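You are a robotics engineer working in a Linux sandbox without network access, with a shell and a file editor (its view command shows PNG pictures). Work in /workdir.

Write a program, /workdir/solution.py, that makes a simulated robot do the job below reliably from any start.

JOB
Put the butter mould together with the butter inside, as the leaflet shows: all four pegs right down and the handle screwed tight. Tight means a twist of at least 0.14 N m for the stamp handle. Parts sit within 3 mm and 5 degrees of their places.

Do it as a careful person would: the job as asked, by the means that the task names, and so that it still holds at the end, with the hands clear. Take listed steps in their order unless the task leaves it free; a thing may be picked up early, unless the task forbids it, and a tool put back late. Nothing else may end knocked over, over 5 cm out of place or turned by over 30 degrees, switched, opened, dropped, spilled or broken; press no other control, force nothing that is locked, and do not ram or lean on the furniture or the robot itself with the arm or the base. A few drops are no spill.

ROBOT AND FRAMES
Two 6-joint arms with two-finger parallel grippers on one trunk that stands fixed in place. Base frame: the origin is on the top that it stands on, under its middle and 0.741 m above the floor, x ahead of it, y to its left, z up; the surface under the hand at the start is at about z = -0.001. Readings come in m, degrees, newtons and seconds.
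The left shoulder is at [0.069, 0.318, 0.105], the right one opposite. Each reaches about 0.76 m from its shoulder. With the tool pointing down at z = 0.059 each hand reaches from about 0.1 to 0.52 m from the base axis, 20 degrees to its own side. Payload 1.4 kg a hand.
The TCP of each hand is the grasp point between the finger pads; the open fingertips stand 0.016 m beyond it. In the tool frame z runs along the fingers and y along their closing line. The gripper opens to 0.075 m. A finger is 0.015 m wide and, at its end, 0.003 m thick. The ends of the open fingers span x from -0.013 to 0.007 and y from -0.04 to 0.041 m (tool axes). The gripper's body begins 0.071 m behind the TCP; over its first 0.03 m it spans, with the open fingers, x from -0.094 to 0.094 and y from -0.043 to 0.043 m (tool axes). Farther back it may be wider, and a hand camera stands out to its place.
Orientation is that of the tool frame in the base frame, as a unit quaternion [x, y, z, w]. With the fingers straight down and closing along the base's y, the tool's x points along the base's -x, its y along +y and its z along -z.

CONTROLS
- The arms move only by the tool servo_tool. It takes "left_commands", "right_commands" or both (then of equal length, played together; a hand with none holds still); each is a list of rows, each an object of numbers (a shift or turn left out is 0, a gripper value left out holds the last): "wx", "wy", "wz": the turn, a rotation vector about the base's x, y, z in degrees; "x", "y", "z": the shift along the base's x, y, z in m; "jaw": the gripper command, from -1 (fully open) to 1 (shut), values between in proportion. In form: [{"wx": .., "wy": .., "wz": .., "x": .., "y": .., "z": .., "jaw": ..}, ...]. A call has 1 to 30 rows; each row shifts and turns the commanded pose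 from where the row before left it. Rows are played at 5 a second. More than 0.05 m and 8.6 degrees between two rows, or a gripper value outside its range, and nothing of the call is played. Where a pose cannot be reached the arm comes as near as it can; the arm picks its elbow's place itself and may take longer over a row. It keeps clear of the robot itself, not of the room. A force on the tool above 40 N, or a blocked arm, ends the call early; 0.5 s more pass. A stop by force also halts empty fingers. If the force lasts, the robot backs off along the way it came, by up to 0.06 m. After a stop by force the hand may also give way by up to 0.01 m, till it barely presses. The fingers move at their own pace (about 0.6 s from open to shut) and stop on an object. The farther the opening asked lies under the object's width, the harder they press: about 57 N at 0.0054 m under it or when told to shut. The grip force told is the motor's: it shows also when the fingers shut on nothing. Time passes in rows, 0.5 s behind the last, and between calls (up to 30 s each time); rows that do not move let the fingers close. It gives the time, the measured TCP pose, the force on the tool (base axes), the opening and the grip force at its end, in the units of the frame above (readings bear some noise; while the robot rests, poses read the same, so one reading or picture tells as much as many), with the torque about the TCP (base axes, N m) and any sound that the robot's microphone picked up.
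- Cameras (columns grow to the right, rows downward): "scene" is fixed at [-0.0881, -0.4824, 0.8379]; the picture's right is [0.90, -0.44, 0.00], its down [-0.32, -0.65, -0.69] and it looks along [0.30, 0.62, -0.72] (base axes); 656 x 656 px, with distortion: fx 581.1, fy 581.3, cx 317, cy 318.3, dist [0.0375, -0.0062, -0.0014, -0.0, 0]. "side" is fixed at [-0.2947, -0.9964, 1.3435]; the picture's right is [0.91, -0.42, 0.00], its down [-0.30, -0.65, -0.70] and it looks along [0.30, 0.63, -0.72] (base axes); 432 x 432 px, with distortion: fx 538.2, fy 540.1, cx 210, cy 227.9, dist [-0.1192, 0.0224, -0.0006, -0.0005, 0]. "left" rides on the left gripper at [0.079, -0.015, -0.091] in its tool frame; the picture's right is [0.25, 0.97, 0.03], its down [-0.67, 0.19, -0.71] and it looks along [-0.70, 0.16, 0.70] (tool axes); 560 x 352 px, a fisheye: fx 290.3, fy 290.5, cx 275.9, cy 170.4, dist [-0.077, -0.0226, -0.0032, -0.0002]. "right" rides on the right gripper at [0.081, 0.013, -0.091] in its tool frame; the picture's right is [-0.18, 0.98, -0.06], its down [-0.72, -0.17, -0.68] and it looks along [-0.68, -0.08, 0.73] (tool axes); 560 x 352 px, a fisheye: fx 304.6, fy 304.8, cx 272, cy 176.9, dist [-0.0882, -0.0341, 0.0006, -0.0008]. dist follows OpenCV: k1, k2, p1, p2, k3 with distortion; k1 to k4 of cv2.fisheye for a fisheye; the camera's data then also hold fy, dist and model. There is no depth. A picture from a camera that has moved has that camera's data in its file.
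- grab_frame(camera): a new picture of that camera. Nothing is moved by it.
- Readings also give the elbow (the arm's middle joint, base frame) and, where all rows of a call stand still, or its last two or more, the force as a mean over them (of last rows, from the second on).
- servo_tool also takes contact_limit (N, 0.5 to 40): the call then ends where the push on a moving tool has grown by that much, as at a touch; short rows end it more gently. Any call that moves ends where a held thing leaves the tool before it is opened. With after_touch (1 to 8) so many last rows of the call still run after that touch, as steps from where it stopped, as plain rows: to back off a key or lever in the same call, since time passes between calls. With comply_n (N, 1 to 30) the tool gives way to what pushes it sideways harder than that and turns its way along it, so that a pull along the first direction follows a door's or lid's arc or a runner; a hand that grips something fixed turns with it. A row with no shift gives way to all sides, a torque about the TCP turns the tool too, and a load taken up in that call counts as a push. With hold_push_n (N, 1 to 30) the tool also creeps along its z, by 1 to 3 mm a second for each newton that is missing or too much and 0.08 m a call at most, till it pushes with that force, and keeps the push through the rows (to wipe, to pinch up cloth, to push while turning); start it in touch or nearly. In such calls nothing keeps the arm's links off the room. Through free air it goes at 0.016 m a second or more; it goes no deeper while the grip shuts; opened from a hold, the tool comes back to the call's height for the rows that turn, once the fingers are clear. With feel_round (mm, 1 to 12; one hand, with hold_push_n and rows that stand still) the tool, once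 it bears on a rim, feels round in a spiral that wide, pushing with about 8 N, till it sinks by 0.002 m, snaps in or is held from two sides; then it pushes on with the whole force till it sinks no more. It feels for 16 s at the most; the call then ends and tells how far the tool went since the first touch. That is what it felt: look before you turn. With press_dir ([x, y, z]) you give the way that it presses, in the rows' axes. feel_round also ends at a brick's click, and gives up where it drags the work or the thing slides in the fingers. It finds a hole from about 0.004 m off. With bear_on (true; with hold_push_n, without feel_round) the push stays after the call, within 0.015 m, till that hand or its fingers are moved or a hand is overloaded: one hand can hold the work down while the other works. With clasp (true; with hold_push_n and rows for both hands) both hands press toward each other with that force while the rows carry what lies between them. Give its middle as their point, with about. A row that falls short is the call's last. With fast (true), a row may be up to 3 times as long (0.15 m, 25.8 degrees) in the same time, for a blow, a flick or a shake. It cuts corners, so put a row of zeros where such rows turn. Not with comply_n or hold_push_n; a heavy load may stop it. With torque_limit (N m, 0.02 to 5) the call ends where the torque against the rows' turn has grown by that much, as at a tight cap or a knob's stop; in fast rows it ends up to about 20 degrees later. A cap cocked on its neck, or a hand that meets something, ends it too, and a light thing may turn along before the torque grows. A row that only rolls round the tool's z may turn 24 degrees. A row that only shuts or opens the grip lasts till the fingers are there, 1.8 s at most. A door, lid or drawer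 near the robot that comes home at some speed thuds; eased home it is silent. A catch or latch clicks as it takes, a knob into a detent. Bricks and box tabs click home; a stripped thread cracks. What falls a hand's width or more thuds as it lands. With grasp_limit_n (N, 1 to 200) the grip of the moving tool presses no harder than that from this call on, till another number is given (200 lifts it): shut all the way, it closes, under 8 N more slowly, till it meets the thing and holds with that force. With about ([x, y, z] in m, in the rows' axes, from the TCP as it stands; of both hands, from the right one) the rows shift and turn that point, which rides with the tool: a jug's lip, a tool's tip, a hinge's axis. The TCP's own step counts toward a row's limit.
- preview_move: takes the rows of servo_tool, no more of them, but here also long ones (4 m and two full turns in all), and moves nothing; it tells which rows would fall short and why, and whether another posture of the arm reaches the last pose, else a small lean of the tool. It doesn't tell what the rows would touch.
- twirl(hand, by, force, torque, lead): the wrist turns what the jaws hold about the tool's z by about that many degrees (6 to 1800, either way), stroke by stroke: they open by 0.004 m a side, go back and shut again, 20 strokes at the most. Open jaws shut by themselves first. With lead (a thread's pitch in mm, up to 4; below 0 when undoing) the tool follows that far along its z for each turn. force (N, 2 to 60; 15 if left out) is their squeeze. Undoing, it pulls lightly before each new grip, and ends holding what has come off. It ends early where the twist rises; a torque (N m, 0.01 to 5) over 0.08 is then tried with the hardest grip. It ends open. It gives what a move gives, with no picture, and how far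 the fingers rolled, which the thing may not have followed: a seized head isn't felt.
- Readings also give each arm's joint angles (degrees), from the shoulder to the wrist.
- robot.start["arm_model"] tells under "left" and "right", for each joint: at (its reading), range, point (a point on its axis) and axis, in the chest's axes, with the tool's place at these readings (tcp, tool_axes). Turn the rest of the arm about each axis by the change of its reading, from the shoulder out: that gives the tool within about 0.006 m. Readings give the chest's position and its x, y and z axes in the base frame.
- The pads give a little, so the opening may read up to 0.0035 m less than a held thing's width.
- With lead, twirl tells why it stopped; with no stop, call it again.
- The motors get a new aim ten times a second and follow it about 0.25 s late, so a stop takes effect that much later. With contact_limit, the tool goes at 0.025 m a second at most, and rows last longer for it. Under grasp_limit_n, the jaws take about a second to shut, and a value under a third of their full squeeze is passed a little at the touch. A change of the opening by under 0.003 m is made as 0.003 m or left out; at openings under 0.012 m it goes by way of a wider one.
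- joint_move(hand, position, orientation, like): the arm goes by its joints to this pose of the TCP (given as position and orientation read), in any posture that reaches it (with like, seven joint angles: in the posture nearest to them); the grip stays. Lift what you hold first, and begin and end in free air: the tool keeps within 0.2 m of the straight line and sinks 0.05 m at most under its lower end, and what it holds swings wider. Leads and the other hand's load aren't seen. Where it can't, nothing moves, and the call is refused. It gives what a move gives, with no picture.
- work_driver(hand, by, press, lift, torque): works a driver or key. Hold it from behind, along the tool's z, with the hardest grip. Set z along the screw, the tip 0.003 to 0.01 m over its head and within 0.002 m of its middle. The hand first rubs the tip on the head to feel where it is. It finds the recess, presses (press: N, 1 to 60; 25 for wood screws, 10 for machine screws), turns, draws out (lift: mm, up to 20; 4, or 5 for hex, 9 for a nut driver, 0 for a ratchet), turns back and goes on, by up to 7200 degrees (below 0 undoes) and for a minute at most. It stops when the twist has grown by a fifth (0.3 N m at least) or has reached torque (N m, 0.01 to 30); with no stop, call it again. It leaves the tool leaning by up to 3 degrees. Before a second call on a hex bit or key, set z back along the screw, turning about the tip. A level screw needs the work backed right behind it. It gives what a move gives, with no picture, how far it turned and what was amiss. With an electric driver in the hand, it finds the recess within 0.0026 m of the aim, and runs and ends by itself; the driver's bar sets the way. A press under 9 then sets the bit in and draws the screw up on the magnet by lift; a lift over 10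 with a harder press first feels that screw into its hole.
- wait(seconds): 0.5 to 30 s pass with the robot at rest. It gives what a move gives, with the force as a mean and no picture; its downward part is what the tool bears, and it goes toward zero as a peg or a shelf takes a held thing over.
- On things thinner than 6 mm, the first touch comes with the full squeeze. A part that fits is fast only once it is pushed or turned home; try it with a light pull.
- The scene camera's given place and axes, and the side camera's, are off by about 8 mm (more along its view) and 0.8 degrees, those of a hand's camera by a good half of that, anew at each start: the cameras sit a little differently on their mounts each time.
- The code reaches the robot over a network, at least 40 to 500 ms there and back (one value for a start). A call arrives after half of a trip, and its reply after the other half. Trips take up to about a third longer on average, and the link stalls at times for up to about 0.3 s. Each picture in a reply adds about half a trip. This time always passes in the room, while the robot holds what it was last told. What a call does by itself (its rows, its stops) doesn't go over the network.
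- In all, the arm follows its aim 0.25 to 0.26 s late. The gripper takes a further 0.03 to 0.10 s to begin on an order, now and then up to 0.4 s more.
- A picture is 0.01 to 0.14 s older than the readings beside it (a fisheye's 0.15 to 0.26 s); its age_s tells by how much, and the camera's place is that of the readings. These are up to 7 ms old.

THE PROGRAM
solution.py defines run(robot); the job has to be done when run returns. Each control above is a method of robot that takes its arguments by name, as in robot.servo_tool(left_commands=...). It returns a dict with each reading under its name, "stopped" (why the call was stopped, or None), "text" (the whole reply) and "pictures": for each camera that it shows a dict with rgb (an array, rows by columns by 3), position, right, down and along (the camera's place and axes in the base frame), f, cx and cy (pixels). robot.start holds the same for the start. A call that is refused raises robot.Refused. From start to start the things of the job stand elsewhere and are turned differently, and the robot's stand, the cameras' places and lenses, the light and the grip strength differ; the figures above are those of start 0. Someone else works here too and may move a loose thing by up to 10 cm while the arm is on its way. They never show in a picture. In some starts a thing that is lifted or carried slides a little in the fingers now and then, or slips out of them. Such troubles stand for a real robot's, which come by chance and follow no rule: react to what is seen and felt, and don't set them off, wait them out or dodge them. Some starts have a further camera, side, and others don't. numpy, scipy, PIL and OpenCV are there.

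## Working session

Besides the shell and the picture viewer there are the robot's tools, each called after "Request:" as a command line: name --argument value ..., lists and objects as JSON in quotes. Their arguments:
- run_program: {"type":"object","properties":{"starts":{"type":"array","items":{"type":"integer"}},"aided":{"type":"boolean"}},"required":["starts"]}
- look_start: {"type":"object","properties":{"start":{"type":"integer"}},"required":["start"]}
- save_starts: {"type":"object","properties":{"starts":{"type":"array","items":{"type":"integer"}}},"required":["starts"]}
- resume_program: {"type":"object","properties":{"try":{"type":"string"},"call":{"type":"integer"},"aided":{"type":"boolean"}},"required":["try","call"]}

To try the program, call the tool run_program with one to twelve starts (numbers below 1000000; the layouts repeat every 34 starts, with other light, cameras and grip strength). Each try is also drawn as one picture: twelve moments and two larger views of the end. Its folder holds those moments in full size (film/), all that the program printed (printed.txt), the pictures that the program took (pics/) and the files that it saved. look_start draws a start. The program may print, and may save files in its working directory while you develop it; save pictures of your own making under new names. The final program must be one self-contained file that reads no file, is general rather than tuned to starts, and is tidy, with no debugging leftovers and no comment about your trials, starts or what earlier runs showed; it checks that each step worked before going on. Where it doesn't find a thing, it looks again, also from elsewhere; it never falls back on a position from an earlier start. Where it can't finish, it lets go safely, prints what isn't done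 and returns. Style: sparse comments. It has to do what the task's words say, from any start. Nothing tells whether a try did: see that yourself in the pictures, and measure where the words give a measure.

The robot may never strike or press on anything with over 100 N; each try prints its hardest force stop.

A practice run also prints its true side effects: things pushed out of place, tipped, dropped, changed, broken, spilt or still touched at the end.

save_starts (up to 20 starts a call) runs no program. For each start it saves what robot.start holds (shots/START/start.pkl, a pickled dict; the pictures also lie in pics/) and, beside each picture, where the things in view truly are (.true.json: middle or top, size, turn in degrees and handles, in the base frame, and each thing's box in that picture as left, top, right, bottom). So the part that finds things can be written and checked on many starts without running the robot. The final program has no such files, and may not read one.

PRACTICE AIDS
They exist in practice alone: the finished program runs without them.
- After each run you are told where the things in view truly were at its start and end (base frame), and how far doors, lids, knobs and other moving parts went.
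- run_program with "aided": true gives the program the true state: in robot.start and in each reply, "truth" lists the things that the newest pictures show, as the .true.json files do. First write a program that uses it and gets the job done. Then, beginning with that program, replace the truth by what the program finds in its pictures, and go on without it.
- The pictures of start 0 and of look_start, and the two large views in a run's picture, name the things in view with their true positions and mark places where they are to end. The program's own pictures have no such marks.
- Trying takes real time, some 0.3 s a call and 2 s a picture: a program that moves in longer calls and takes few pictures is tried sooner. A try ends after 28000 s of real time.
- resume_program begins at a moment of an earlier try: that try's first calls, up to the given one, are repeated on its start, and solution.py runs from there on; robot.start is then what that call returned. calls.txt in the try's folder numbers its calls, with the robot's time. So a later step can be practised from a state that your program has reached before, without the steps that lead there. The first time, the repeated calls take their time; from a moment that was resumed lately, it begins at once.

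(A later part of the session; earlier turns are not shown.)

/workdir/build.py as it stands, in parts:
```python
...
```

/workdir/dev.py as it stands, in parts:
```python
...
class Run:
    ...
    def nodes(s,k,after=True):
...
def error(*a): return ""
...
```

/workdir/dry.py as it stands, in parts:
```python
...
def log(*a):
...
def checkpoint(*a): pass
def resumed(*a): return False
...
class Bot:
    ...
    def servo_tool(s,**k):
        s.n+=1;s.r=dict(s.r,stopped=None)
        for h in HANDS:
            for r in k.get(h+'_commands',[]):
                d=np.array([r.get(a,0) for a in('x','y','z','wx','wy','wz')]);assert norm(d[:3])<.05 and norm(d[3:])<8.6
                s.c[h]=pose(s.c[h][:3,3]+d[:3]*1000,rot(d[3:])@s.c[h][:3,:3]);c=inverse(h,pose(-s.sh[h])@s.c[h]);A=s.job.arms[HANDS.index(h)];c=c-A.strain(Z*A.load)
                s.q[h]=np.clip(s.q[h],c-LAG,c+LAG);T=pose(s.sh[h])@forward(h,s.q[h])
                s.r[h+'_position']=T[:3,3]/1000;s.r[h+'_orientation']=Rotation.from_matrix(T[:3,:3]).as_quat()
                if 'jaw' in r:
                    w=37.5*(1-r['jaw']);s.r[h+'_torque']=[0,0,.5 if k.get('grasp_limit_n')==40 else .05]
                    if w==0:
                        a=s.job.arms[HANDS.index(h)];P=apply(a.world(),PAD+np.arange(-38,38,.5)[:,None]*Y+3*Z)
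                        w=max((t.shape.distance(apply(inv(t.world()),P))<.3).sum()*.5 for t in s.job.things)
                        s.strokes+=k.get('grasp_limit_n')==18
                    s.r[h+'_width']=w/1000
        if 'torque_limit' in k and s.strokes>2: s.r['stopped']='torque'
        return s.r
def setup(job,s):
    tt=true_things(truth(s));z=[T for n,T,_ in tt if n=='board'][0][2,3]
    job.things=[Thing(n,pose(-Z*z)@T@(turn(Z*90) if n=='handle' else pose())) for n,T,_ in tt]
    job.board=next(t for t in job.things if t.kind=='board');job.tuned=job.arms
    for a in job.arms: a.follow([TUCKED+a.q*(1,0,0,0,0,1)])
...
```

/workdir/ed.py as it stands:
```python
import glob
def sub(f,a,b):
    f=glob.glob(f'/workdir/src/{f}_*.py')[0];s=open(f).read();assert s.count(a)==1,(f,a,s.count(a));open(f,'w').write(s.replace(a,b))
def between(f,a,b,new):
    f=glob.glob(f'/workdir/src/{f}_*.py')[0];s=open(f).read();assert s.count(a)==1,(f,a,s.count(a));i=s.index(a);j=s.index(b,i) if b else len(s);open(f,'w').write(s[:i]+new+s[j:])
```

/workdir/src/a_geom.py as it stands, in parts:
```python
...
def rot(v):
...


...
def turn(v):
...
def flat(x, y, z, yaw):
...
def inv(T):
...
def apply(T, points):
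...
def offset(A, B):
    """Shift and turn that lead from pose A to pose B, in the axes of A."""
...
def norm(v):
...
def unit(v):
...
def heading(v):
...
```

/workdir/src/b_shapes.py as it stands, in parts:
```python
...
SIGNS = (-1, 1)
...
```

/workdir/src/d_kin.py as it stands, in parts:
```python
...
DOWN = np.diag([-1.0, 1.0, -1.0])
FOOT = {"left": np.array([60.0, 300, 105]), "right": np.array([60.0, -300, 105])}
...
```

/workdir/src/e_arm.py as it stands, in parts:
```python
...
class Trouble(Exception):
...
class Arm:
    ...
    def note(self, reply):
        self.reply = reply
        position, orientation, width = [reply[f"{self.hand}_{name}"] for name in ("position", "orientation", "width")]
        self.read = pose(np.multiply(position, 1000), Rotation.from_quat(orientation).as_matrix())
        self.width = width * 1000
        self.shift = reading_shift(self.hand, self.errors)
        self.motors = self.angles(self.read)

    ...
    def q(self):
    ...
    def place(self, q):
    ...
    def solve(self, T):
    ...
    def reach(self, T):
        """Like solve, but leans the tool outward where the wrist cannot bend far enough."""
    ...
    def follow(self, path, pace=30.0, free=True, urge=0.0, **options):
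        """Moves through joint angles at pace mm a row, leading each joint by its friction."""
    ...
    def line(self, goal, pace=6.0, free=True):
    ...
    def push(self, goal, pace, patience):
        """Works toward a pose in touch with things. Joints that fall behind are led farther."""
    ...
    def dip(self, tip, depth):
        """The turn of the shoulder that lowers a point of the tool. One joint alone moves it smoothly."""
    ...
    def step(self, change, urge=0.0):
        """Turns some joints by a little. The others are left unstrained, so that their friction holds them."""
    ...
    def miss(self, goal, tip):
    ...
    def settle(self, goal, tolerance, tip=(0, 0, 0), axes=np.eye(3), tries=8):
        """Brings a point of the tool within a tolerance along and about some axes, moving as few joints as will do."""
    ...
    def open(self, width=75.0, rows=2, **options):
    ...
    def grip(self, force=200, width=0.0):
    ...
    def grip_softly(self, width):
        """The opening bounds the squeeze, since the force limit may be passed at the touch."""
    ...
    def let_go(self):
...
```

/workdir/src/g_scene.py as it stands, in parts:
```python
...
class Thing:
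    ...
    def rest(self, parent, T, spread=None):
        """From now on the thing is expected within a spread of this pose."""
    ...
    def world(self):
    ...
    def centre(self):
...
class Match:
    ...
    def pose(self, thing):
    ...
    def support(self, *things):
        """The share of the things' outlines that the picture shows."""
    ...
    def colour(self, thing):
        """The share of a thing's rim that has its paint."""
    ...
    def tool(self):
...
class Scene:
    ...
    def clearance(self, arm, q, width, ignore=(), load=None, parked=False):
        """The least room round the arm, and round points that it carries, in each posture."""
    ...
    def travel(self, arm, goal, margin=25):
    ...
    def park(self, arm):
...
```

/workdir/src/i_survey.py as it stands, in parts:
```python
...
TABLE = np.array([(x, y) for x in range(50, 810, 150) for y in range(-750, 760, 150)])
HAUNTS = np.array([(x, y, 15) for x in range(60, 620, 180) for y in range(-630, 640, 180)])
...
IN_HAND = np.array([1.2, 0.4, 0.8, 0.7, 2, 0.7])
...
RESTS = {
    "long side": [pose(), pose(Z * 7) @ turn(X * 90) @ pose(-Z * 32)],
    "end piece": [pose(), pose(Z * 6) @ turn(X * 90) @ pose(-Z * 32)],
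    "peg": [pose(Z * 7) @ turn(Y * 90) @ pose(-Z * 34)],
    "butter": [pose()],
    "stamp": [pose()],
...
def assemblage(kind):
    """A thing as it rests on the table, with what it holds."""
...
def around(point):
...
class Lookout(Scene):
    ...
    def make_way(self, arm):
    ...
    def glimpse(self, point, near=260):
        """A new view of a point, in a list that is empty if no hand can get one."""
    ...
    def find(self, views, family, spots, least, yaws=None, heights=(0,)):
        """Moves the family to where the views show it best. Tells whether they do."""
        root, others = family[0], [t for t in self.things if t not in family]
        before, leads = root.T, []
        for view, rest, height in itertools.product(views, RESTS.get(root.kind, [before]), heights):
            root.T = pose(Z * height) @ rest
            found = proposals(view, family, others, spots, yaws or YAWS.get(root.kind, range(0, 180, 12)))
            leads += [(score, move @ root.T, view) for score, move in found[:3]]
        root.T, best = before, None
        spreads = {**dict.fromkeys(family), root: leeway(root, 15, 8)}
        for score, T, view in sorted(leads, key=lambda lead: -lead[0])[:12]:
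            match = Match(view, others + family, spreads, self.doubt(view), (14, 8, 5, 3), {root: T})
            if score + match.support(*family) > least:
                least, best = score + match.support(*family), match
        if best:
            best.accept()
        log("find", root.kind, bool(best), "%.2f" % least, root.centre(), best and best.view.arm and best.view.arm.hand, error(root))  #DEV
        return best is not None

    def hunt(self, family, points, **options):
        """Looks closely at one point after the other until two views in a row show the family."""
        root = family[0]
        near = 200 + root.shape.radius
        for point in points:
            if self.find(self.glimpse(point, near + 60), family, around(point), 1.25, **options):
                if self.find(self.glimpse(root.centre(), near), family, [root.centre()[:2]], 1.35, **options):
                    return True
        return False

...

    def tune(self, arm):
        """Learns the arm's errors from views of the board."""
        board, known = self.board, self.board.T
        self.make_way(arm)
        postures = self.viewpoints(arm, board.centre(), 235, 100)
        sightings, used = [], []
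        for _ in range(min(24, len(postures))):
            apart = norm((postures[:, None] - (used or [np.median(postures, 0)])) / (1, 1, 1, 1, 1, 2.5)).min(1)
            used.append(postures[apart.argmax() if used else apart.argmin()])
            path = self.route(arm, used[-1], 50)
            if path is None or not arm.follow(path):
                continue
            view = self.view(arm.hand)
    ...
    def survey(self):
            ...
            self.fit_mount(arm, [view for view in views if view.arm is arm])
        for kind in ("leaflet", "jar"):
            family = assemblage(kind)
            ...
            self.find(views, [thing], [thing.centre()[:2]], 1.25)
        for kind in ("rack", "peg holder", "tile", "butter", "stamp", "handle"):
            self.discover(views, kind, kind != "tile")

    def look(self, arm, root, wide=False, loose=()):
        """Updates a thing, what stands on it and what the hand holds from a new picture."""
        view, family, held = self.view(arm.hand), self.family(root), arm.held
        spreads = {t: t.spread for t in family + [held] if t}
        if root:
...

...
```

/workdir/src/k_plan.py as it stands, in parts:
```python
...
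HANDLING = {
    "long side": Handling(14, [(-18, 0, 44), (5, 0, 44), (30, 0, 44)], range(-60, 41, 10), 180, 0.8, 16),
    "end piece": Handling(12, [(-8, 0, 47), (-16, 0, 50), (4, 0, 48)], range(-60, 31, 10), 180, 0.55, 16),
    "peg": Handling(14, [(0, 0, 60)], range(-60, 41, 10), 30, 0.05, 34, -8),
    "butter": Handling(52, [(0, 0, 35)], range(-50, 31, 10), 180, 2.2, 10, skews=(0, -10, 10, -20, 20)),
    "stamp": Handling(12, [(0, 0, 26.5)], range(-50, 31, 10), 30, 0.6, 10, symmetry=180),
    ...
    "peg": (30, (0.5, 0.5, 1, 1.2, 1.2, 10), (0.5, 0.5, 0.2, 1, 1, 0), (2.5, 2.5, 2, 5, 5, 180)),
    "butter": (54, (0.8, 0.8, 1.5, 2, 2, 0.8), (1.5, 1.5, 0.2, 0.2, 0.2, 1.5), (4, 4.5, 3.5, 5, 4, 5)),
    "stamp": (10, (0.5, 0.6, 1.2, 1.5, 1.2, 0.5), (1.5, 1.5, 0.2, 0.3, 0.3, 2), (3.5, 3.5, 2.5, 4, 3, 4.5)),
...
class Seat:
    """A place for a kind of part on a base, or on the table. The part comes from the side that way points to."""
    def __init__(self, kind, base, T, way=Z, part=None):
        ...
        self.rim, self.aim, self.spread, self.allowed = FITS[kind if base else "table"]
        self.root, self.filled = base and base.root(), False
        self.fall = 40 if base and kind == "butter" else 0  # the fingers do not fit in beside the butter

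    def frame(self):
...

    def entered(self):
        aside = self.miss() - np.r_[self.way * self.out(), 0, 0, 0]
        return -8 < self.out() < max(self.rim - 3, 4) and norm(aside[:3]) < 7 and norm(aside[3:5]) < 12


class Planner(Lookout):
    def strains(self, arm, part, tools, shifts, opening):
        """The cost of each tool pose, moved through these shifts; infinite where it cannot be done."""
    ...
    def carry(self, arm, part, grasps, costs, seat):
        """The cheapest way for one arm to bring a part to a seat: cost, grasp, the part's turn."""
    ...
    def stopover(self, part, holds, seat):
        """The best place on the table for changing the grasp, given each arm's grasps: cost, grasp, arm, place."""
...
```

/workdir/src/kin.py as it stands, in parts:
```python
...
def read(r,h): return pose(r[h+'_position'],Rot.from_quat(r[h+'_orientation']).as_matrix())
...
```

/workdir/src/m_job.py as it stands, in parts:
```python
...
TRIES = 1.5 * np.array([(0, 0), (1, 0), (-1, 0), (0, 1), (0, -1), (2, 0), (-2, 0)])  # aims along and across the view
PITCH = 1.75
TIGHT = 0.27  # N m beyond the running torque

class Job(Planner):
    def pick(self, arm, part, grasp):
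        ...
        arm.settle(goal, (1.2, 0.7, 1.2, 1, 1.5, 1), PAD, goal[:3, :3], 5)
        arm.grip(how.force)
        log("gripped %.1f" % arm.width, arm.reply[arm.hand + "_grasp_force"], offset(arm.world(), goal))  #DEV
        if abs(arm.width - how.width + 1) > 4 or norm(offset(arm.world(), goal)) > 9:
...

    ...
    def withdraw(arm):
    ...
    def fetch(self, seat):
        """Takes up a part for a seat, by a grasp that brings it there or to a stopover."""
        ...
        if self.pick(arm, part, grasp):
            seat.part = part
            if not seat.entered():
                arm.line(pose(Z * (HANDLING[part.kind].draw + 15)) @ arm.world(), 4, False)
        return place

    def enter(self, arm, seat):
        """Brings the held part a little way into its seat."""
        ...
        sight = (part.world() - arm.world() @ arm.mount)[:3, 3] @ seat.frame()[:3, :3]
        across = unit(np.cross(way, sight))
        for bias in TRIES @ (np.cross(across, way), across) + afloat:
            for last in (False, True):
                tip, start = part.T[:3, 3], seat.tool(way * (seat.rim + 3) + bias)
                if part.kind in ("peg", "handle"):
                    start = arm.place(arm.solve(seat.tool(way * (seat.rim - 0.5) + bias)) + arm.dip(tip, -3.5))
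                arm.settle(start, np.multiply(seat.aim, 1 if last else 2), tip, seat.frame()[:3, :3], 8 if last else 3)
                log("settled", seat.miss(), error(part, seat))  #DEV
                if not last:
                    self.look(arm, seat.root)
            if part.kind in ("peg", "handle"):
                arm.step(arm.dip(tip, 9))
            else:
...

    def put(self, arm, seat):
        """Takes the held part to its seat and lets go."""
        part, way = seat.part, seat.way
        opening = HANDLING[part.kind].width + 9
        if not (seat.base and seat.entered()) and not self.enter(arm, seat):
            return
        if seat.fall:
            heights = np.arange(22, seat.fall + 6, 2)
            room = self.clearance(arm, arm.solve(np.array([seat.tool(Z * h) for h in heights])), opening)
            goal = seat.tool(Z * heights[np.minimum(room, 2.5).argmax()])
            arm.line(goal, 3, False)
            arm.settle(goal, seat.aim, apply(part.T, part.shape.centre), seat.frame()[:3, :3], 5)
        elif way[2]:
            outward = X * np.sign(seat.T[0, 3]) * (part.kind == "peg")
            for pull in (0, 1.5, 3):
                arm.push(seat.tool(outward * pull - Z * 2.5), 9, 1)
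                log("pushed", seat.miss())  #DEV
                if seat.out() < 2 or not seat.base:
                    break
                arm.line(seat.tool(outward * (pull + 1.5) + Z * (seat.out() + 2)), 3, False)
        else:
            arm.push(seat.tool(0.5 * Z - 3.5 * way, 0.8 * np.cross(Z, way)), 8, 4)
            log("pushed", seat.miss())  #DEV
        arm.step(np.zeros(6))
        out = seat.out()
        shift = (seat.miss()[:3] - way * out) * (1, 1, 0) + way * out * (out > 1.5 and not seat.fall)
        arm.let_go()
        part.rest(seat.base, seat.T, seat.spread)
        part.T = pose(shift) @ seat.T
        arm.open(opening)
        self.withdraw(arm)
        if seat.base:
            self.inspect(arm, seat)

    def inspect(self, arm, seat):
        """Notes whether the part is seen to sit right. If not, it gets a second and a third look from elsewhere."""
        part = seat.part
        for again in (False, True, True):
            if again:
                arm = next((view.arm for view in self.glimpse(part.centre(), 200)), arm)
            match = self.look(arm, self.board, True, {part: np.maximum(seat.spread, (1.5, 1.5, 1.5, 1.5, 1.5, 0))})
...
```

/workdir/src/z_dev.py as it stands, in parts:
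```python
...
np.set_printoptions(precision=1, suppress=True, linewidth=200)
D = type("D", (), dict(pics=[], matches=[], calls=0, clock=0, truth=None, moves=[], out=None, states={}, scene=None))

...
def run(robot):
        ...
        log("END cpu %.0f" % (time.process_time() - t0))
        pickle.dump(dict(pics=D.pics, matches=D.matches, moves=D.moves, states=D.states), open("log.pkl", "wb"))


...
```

```bash
cd /workdir && cat > e1.py <<'EOF'
from ed import *
sub('i','board.centre(), 235, 100)','board.centre(), 235, 300)')
# search
between('i','    def hunt(','    def tune','''    def confirm(self, family, **options):
        """Tells whether a closer view shows the family at the same place."""
        root = family[0]
        for _ in range(2):
            before = root.centre()
            views = self.glimpse(before, 190 + root.shape.radius)
            if self.find(views, family, [before[:2]], 1.2, **options) and norm(root.centre() - before) < 35:
                return True
        return False

    def hunt(self, family, points, **options):
        """Looks at one point after the other until the family is found."""
        return any(self.find(self.glimpse(point, 250 + family[0].shape.radius), family, around(point), 1.2, **options)
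                   and self.confirm(family, **options) for point in points)

    def seek(self, root):
        """Finds a thing again that was moved or has fallen."""
        last = root.centre() * (1, 1, 0) + Z * 20
        points = [last] * 3 + sorted(HAUNTS, key=lambda point: norm(point - last))
        options = dict(heights=(0, 20)) if root.kind in RESTS else dict(yaws=range(-40, 41, 8))
        if not self.hunt(self.family(root), points, **options):
            raise Trouble(f"the {root.kind} is not to be found")

    def discover(self, views, kind):
        family = assemblage(kind)
        if not (self.find(views, family, TABLE, 1.15) and self.confirm(family) or self.hunt(family, sorted(HAUNTS, key=norm) * 2)):
            raise Trouble(f"the {kind} is not to be found")
        self.things += family
        return family[0]

''')
sub('i','for kind in ("leaflet", "jar"):','for kind in ("leaflet", "jar", "tile"):')
sub('i','''("rack", "peg holder", "tile", "butter", "stamp", "handle"):
            self.discover(views, kind, kind != "tile")''','''("rack", "peg holder", "butter", "stamp", "handle"):
            self.discover(views, kind)''')
sub('i','''        for score, T, view in sorted(leads''','''        top = (0, 0)  #DEV
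        for score, T, view in sorted(leads''')
sub('i','''            if score + match.support(*family) > least:''','''            top = max(top, (score, match.support(*family)), key=sum)  #DEV
            if score + match.support(*family) > least:''')
sub('i','''"%.2f" % least, root''','''"%.2f+%.2f" % top, root''')
sub('i','for t in family + [held] if t}','for t in family + self.family(held)}')
sub('k','self.root, self.filled = base and base.root(), False','self.root, self.via, self.filled = base and base.root(), self, False')
sub('k','(4, 4.5, 3.5, 5, 4, 5)','(6, 6, 4, 6, 5, 6)')
sub('m','        arm.grip(how.force)\n','''        if part.kind == "butter":
            arm.grip_softly(how.width)
        else:
            arm.grip()
''')
sub('m','''            seat.part = part
''','''            seat.part, seat.via = part, place
''')
sub('m','''        return place

    def enter''','''
    def enter''')
sub('m','''        across = unit(np.cross(way, sight))
''','''        across, dips = unit(np.cross(way, sight)), part.kind not in ("long side", "end piece")
''')
sub('m','''                if part.kind in ("peg", "handle"):
                    start''','''                if dips:
                    start''')
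sub('m','''            if part.kind in ("peg", "handle"):
                arm.step''','''            if dips:
                arm.step''')
sub('m','''                log("settled", seat.miss(), error(part, seat))  #DEV
                if not last:
                    self.look(arm, seat.root)
''','''                if not last:
                    self.look(arm, seat.root)
                log("settled", seat.miss(), "" if last else error(part, seat))  #DEV
''')
between('m','    def put(self',None,'''    def put(self, arm, seat):
        """Takes the held part to its seat and lets go."""
        part, way = seat.part, seat.way
        opening = HANDLING[part.kind].width + 9
        if not (seat.base and seat.entered()) and not self.enter(arm, seat):
            return
        if seat.fall:
            heights = np.arange(22, seat.fall + 6, 2)
            room = self.clearance(arm, arm.solve(np.array([seat.tool(Z * h) for h in heights])), opening)
            self.hover(arm, seat, heights[np.minimum(room, 3).argmax()])
        elif way[2]:
            outward = X * np.sign(seat.T[0, 3])
            for pull in (0, 1.5, 3):
                arm.push(seat.tool(outward * pull - Z * 2.5), 9, 1)
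                log("pushed", seat.miss())  #DEV
                if seat.out() < 2.5 or part.kind != "peg":
                    break
                arm.line(seat.tool(outward * (pull + 1.5) + Z * (seat.out() + 2)), 3, False)
        else:
            arm.push(seat.tool(0.5 * Z - 3.5 * way, 0.8 * np.cross(Z, way)), 8, 4)
            log("pushed", seat.miss())  #DEV
        self.release(arm, seat, opening)

    def hover(self, arm, seat, height):
        """Centres the held part over its seat."""
        arm.line(seat.tool(Z * height), 3, False)
        for _ in range(2):
            self.look(arm, seat.root, True)
            log("hover", seat.miss(), error(seat.part, seat))  #DEV
            arm.settle(seat.tool(Z * height), seat.aim, apply(seat.part.T, 15 * Z), seat.frame()[:3, :3], 5)
        log("hovered", seat.miss())  #DEV

    def release(self, arm, seat, opening):
        part, way = seat.part, seat.way
        arm.step(np.zeros(6))
        out = seat.out()
        shift = (seat.miss()[:3] - way * out) * (1, 1, 0) + way * out * (out > 1.5 and not seat.fall)
        arm.let_go()
        part.rest(seat.base, seat.T, seat.spread)
        part.T = pose(shift) @ seat.T
        arm.open(opening)
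        self.withdraw(arm)
        if seat.base:
            self.inspect(seat, arm)

    def inspect(self, seat, arm=None):
        """Notes whether the part is seen to sit right. If not, it gets a second and a third look from elsewhere."""
        part = seat.part
        for again in (not arm, True, True):
            if again:
                arm = next((view.arm for view in self.glimpse(part.centre(), 200)), arm or self.tuned[0])
            match = self.look(arm, self.board, True, {part: np.maximum(seat.spread, (1.5, 1.5, 1.5, 1.5, 1.5, 0))})
            seen = match.support(part) > 0.4
            seat.filled = seen and (abs(seat.miss()) < seat.allowed).all()
            log("RESULT", part.kind, seat.filled, "%.2f/%d c%.2f" % (match.support(part), match.nodes[part].count, match.colour(part)), seat.miss(), error(part, seat))  #DEV
            if seat.filled:
                return
        if not seen:
            part.rest(None, part.world())
            self.seek(part)

    def fill(self, seat):
        """Takes the next step toward filling a seat. Tells whether it is filled."""
        arm = next((a for a in self.arms if a.held), None)
        checkpoint(self, "held" if arm else seat.kind)  #DEV
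        if arm:
            part, hold = arm.held, (inv(arm.held.T)[None], np.zeros(1))
            if not np.isfinite(self.carry(arm, part, *hold, seat.via)[0]):
                seat.via = self.stopover(part, {arm: hold}, seat)[3]
                if not seat.via:
                    raise Trouble(f"the {part.kind} cannot be put anywhere")
            part.rest(arm, part.T @ inv(self.carry(arm, part, *hold, seat.via)[2]), part.spread)
            self.put(arm, seat.via)
        elif not seat.filled:
            self.fetch(seat)
        return seat.filled

    def insist(self, step, seat):
        """Repeats a step until it has worked, finding again what gets lost on the way."""
        lost = None
        for _ in range(16):
            try:
                if lost and lost is seat.part and norm(seat.miss()[:2]) < 6 and seat.out() < seat.rim + 10:
                    lost.rest(seat.base, seat.T, seat.spread)
                    self.inspect(seat)
                elif lost:
                    self.seek(lost)
                lost = None
                if step(seat):
                    return
            except Lost as trouble:
                lost = trouble.thing
                log("LOST", lost.kind)  #DEV
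        raise Trouble(f"the {seat.kind} does not go into its place")

    def arc(self, arm, handle, angles, lead=0.0):
        """Tool poses round the handle's ball, over the middle of the mould."""
        height, ahead = handle.world()[2, 3] + 39, heading(self.board.centre() - FOOT[arm.hand])
        return np.array([pose(apply(self.board.T, Z * (height + lead * (a - angles[0]) / 360)), rot(Z * (ahead + a)) @ DOWN)
                         for a in angles])

    def come_to(self, handle):
        """Puts open fingers round the handle. Gives the arm and the angles through which it can turn."""
        def stroke(arm):
            angles = np.arange(102, -103, -6)
            able = np.isfinite(self.strains(arm, handle, self.arc(arm, handle, angles), [0 * Z, -10 * Z], 48))
            runs = [[a for a, _ in run] for good, run in itertools.groupby(zip(angles, able), lambda item: item[1]) if good]
            return max(runs, key=len, default=[])

        arm = max(self.tuned, key=lambda a: len(stroke(a)) - norm(FOOT[a.hand] - self.board.centre()) / 40)
        angles = stroke(arm)
        if len(angles) < 6:
            raise Trouble("no hand can turn the handle")
        middle = [angles[len(angles) // 2]]
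        self.make_way(arm)
        self.travel(arm, arm.reach(pose(Z * 45) @ self.arc(arm, handle, middle)[0]))
        self.look(arm, self.board, True)
        arm.open(48)
        arm.line(self.arc(arm, handle, middle)[0])
        return arm, angles

    def take_handle(self, arm, handle, angle, force):
        if self.look(arm, self.board, True).support(handle) < 0.4:
            raise Trouble("the handle is off its stud")
        arm.settle(self.arc(arm, handle, [angle])[0], (1, 1, 1.5, 1.5, 1.5, 5), tries=4)
        arm.grip(force)
        if abs(arm.width - 32.5) > 4:
            raise Trouble("the handle is not between the fingers")

    def screw(self, seat):
        """Turns the handle down in strokes, the last ones slowly, until it is tight."""
        handle, rolled, running = seat.part, 0, [0.07]
        handle.spread = (0.5, 0.5, 5, 1, 1, 0)
        arm, angles = self.come_to(handle)
        span = angles[0] - angles[-1]
        for _ in range(2 * THREAD // span):
            now = abs(arm.solve(self.arc(arm, handle, angles))[:, 5] - arm.q[5]).argmin()
            arm.follow(arm.reach(self.arc(arm, handle, angles[now::-1])), 35)
            force, pace = (40, 9) if rolled + span > THREAD - 100 or seat.out() < -7.5 else (18, 35)
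            self.take_handle(arm, handle, angles[0], force)
            turning = arm.follow(arm.reach(self.arc(arm, handle, angles, PITCH)), pace, False, torque_limit=0.12)
            rolled += span
            log("stroke", pace, turning, arm.torque, seat.out().round(1), seat.base.T[:3, 3], error(handle))  #DEV
            if turning and arm.torque < np.median(running) + 0.12:
                running.append(arm.torque)
            elif self.tighten(arm, np.median(running) + TIGHT) and seat.out() < -5:
                arm.step(np.zeros(6))
                arm.open(48)
                self.withdraw(arm)
                return True
            arm.open(48)
        raise Trouble("the handle does not get tight")

    @staticmethod
    def tighten(arm, torque):
        """Leads the last joint ever farther while the others keep the hand over the stud. Tells whether it held."""
        start, urge = arm.world(), np.zeros(6)
        for _ in range(16):
            if arm.torque > torque:
                return True
            rolled = offset(start, arm.world())[5]
            arm.follow([arm.solve(start @ turn(Z * (rolled + 1)))], 6, False, urge)
            urge[5] -= 0.5 * (offset(start, arm.world())[5] < rolled + 0.8 and urge[5] > -3)
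            log("tighten", arm.torque, offset(start, arm.world()), urge[5])  #DEV
        return False

    def straighten(self, seat):
        """Tightening may leave the stamp askew. It is then lifted by the handle and set down in the middle."""
        stamp, handle = self.family(self.board)[-2:]
        self.inspect(seat)
        if seat.filled and norm(seat.miss()[:2]) < 1.5 and abs(seat.miss()[5]) < 2.8:
            return True
        arm, angles = self.come_to(handle)
        self.take_handle(arm, handle, angles[len(angles) // 2], 40)
        T = inv(arm.world()) @ stamp.world()
        stamp.rest(arm, pose(-Y * T[1, 3]) @ T, 1.5 * IN_HAND)
        arm.held, arm.load = stamp, HANDLING["stamp"].weight
        self.hover(arm, seat, 3)
        arm.step(arm.dip(stamp.T[:3, 3], seat.out()))
        self.release(arm, seat, 48)
        return False

    def seats(self):
        """Where the parts belong, in the leaflet's order."""
        board = self.board
        sides = [Seat("long side", board, pose((0, s * 36.7, 20))) for s in SIGNS]
        yield from sides
        for s in SIGNS:
            end = Seat("end piece", board, flat(s * 61, 0, 20, 90), s * X)
            end.rim += max(s * side.part.T[0, 3] for side in sides)
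            yield end
        yield from (Seat("peg", side.part, pose((s * 75.6, 0, 14))) for s in SIGNS for side in sides)
        yield Seat("butter", board, pose(Z * 30))
        stamp = Seat("stamp", board, pose(Z * 74))
        yield stamp
        yield Seat("handle", stamp.part, pose(Z * 26.5))

    def work(self):
        self.survey()
        seats = []
        for seat in self.seats():
            seats.append(seat)
            if resumed(self, seat):  #DEV
                continue  #DEV
            self.insist(self.fill, seat)
        checkpoint(self, "screw")  #DEV
        self.insist(self.screw, seats[-1])
        self.insist(self.straighten, seats[-2])
        for arm in self.arms:
            self.park(arm)


def run(robot):
    Job(robot).work()
''')
sub('m','PITCH = 1.75\n','PITCH, THREAD = 1.75, 2160  # the stud takes six turns\n')
sub('m','TIGHT = 0.27','TIGHT = 0.25')
sub('e','''        self.width = width * 1000
''','''        self.width, self.torque = width * 1000, reply[f"{self.hand}_torque"][2]
''')
sub('z','''            else:
                odd =''','''            else:
                D.forces.append((D.calls, r.get("left_force"), r.get("right_force"), r.get("left_torque"), r.get("right_torque")))
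                odd =''')
sub('z','states={}, scene','states={}, forces=[], scene')
sub('z','states=D.states)','states=D.states, forces=D.forces)')
EOF
python3 e1.py; python3 - <<'EOF'
s=open('/workdir/dry.py').read()
s=s.replace("s.r[h+'_width']=w/1000","s.r[h+'_width']=w/1000;s.r[h+'_grasp_force']=5")
s=s.replace("s.strokes+=k.get('grasp_limit_n')==18","H=[t for t in s.job.things if t.kind=='handle'][0];H.T=pose(-Z*2*(k.get('grasp_limit_n')==18))@H.T")
s=s.replace("        if 'torque_limit' in k and s.strokes>2: s.r['stopped']='torque'\n","")
s=s.replace("job.board=next(","job.things.sort(key=lambda t:(t.kind=='handle',t.kind=='stamp'));job.board=next(")
open('/workdir/dry.py','w').write(s)
EOF
python3 dry.py 9 16 5; python3 build.py
```

```text
9 calls 218 pics 84 7s
16 h:L-75(7.7)>T calls 234 pics 87 31s
5 calls 233 pics 84 7s
1864 lines
```

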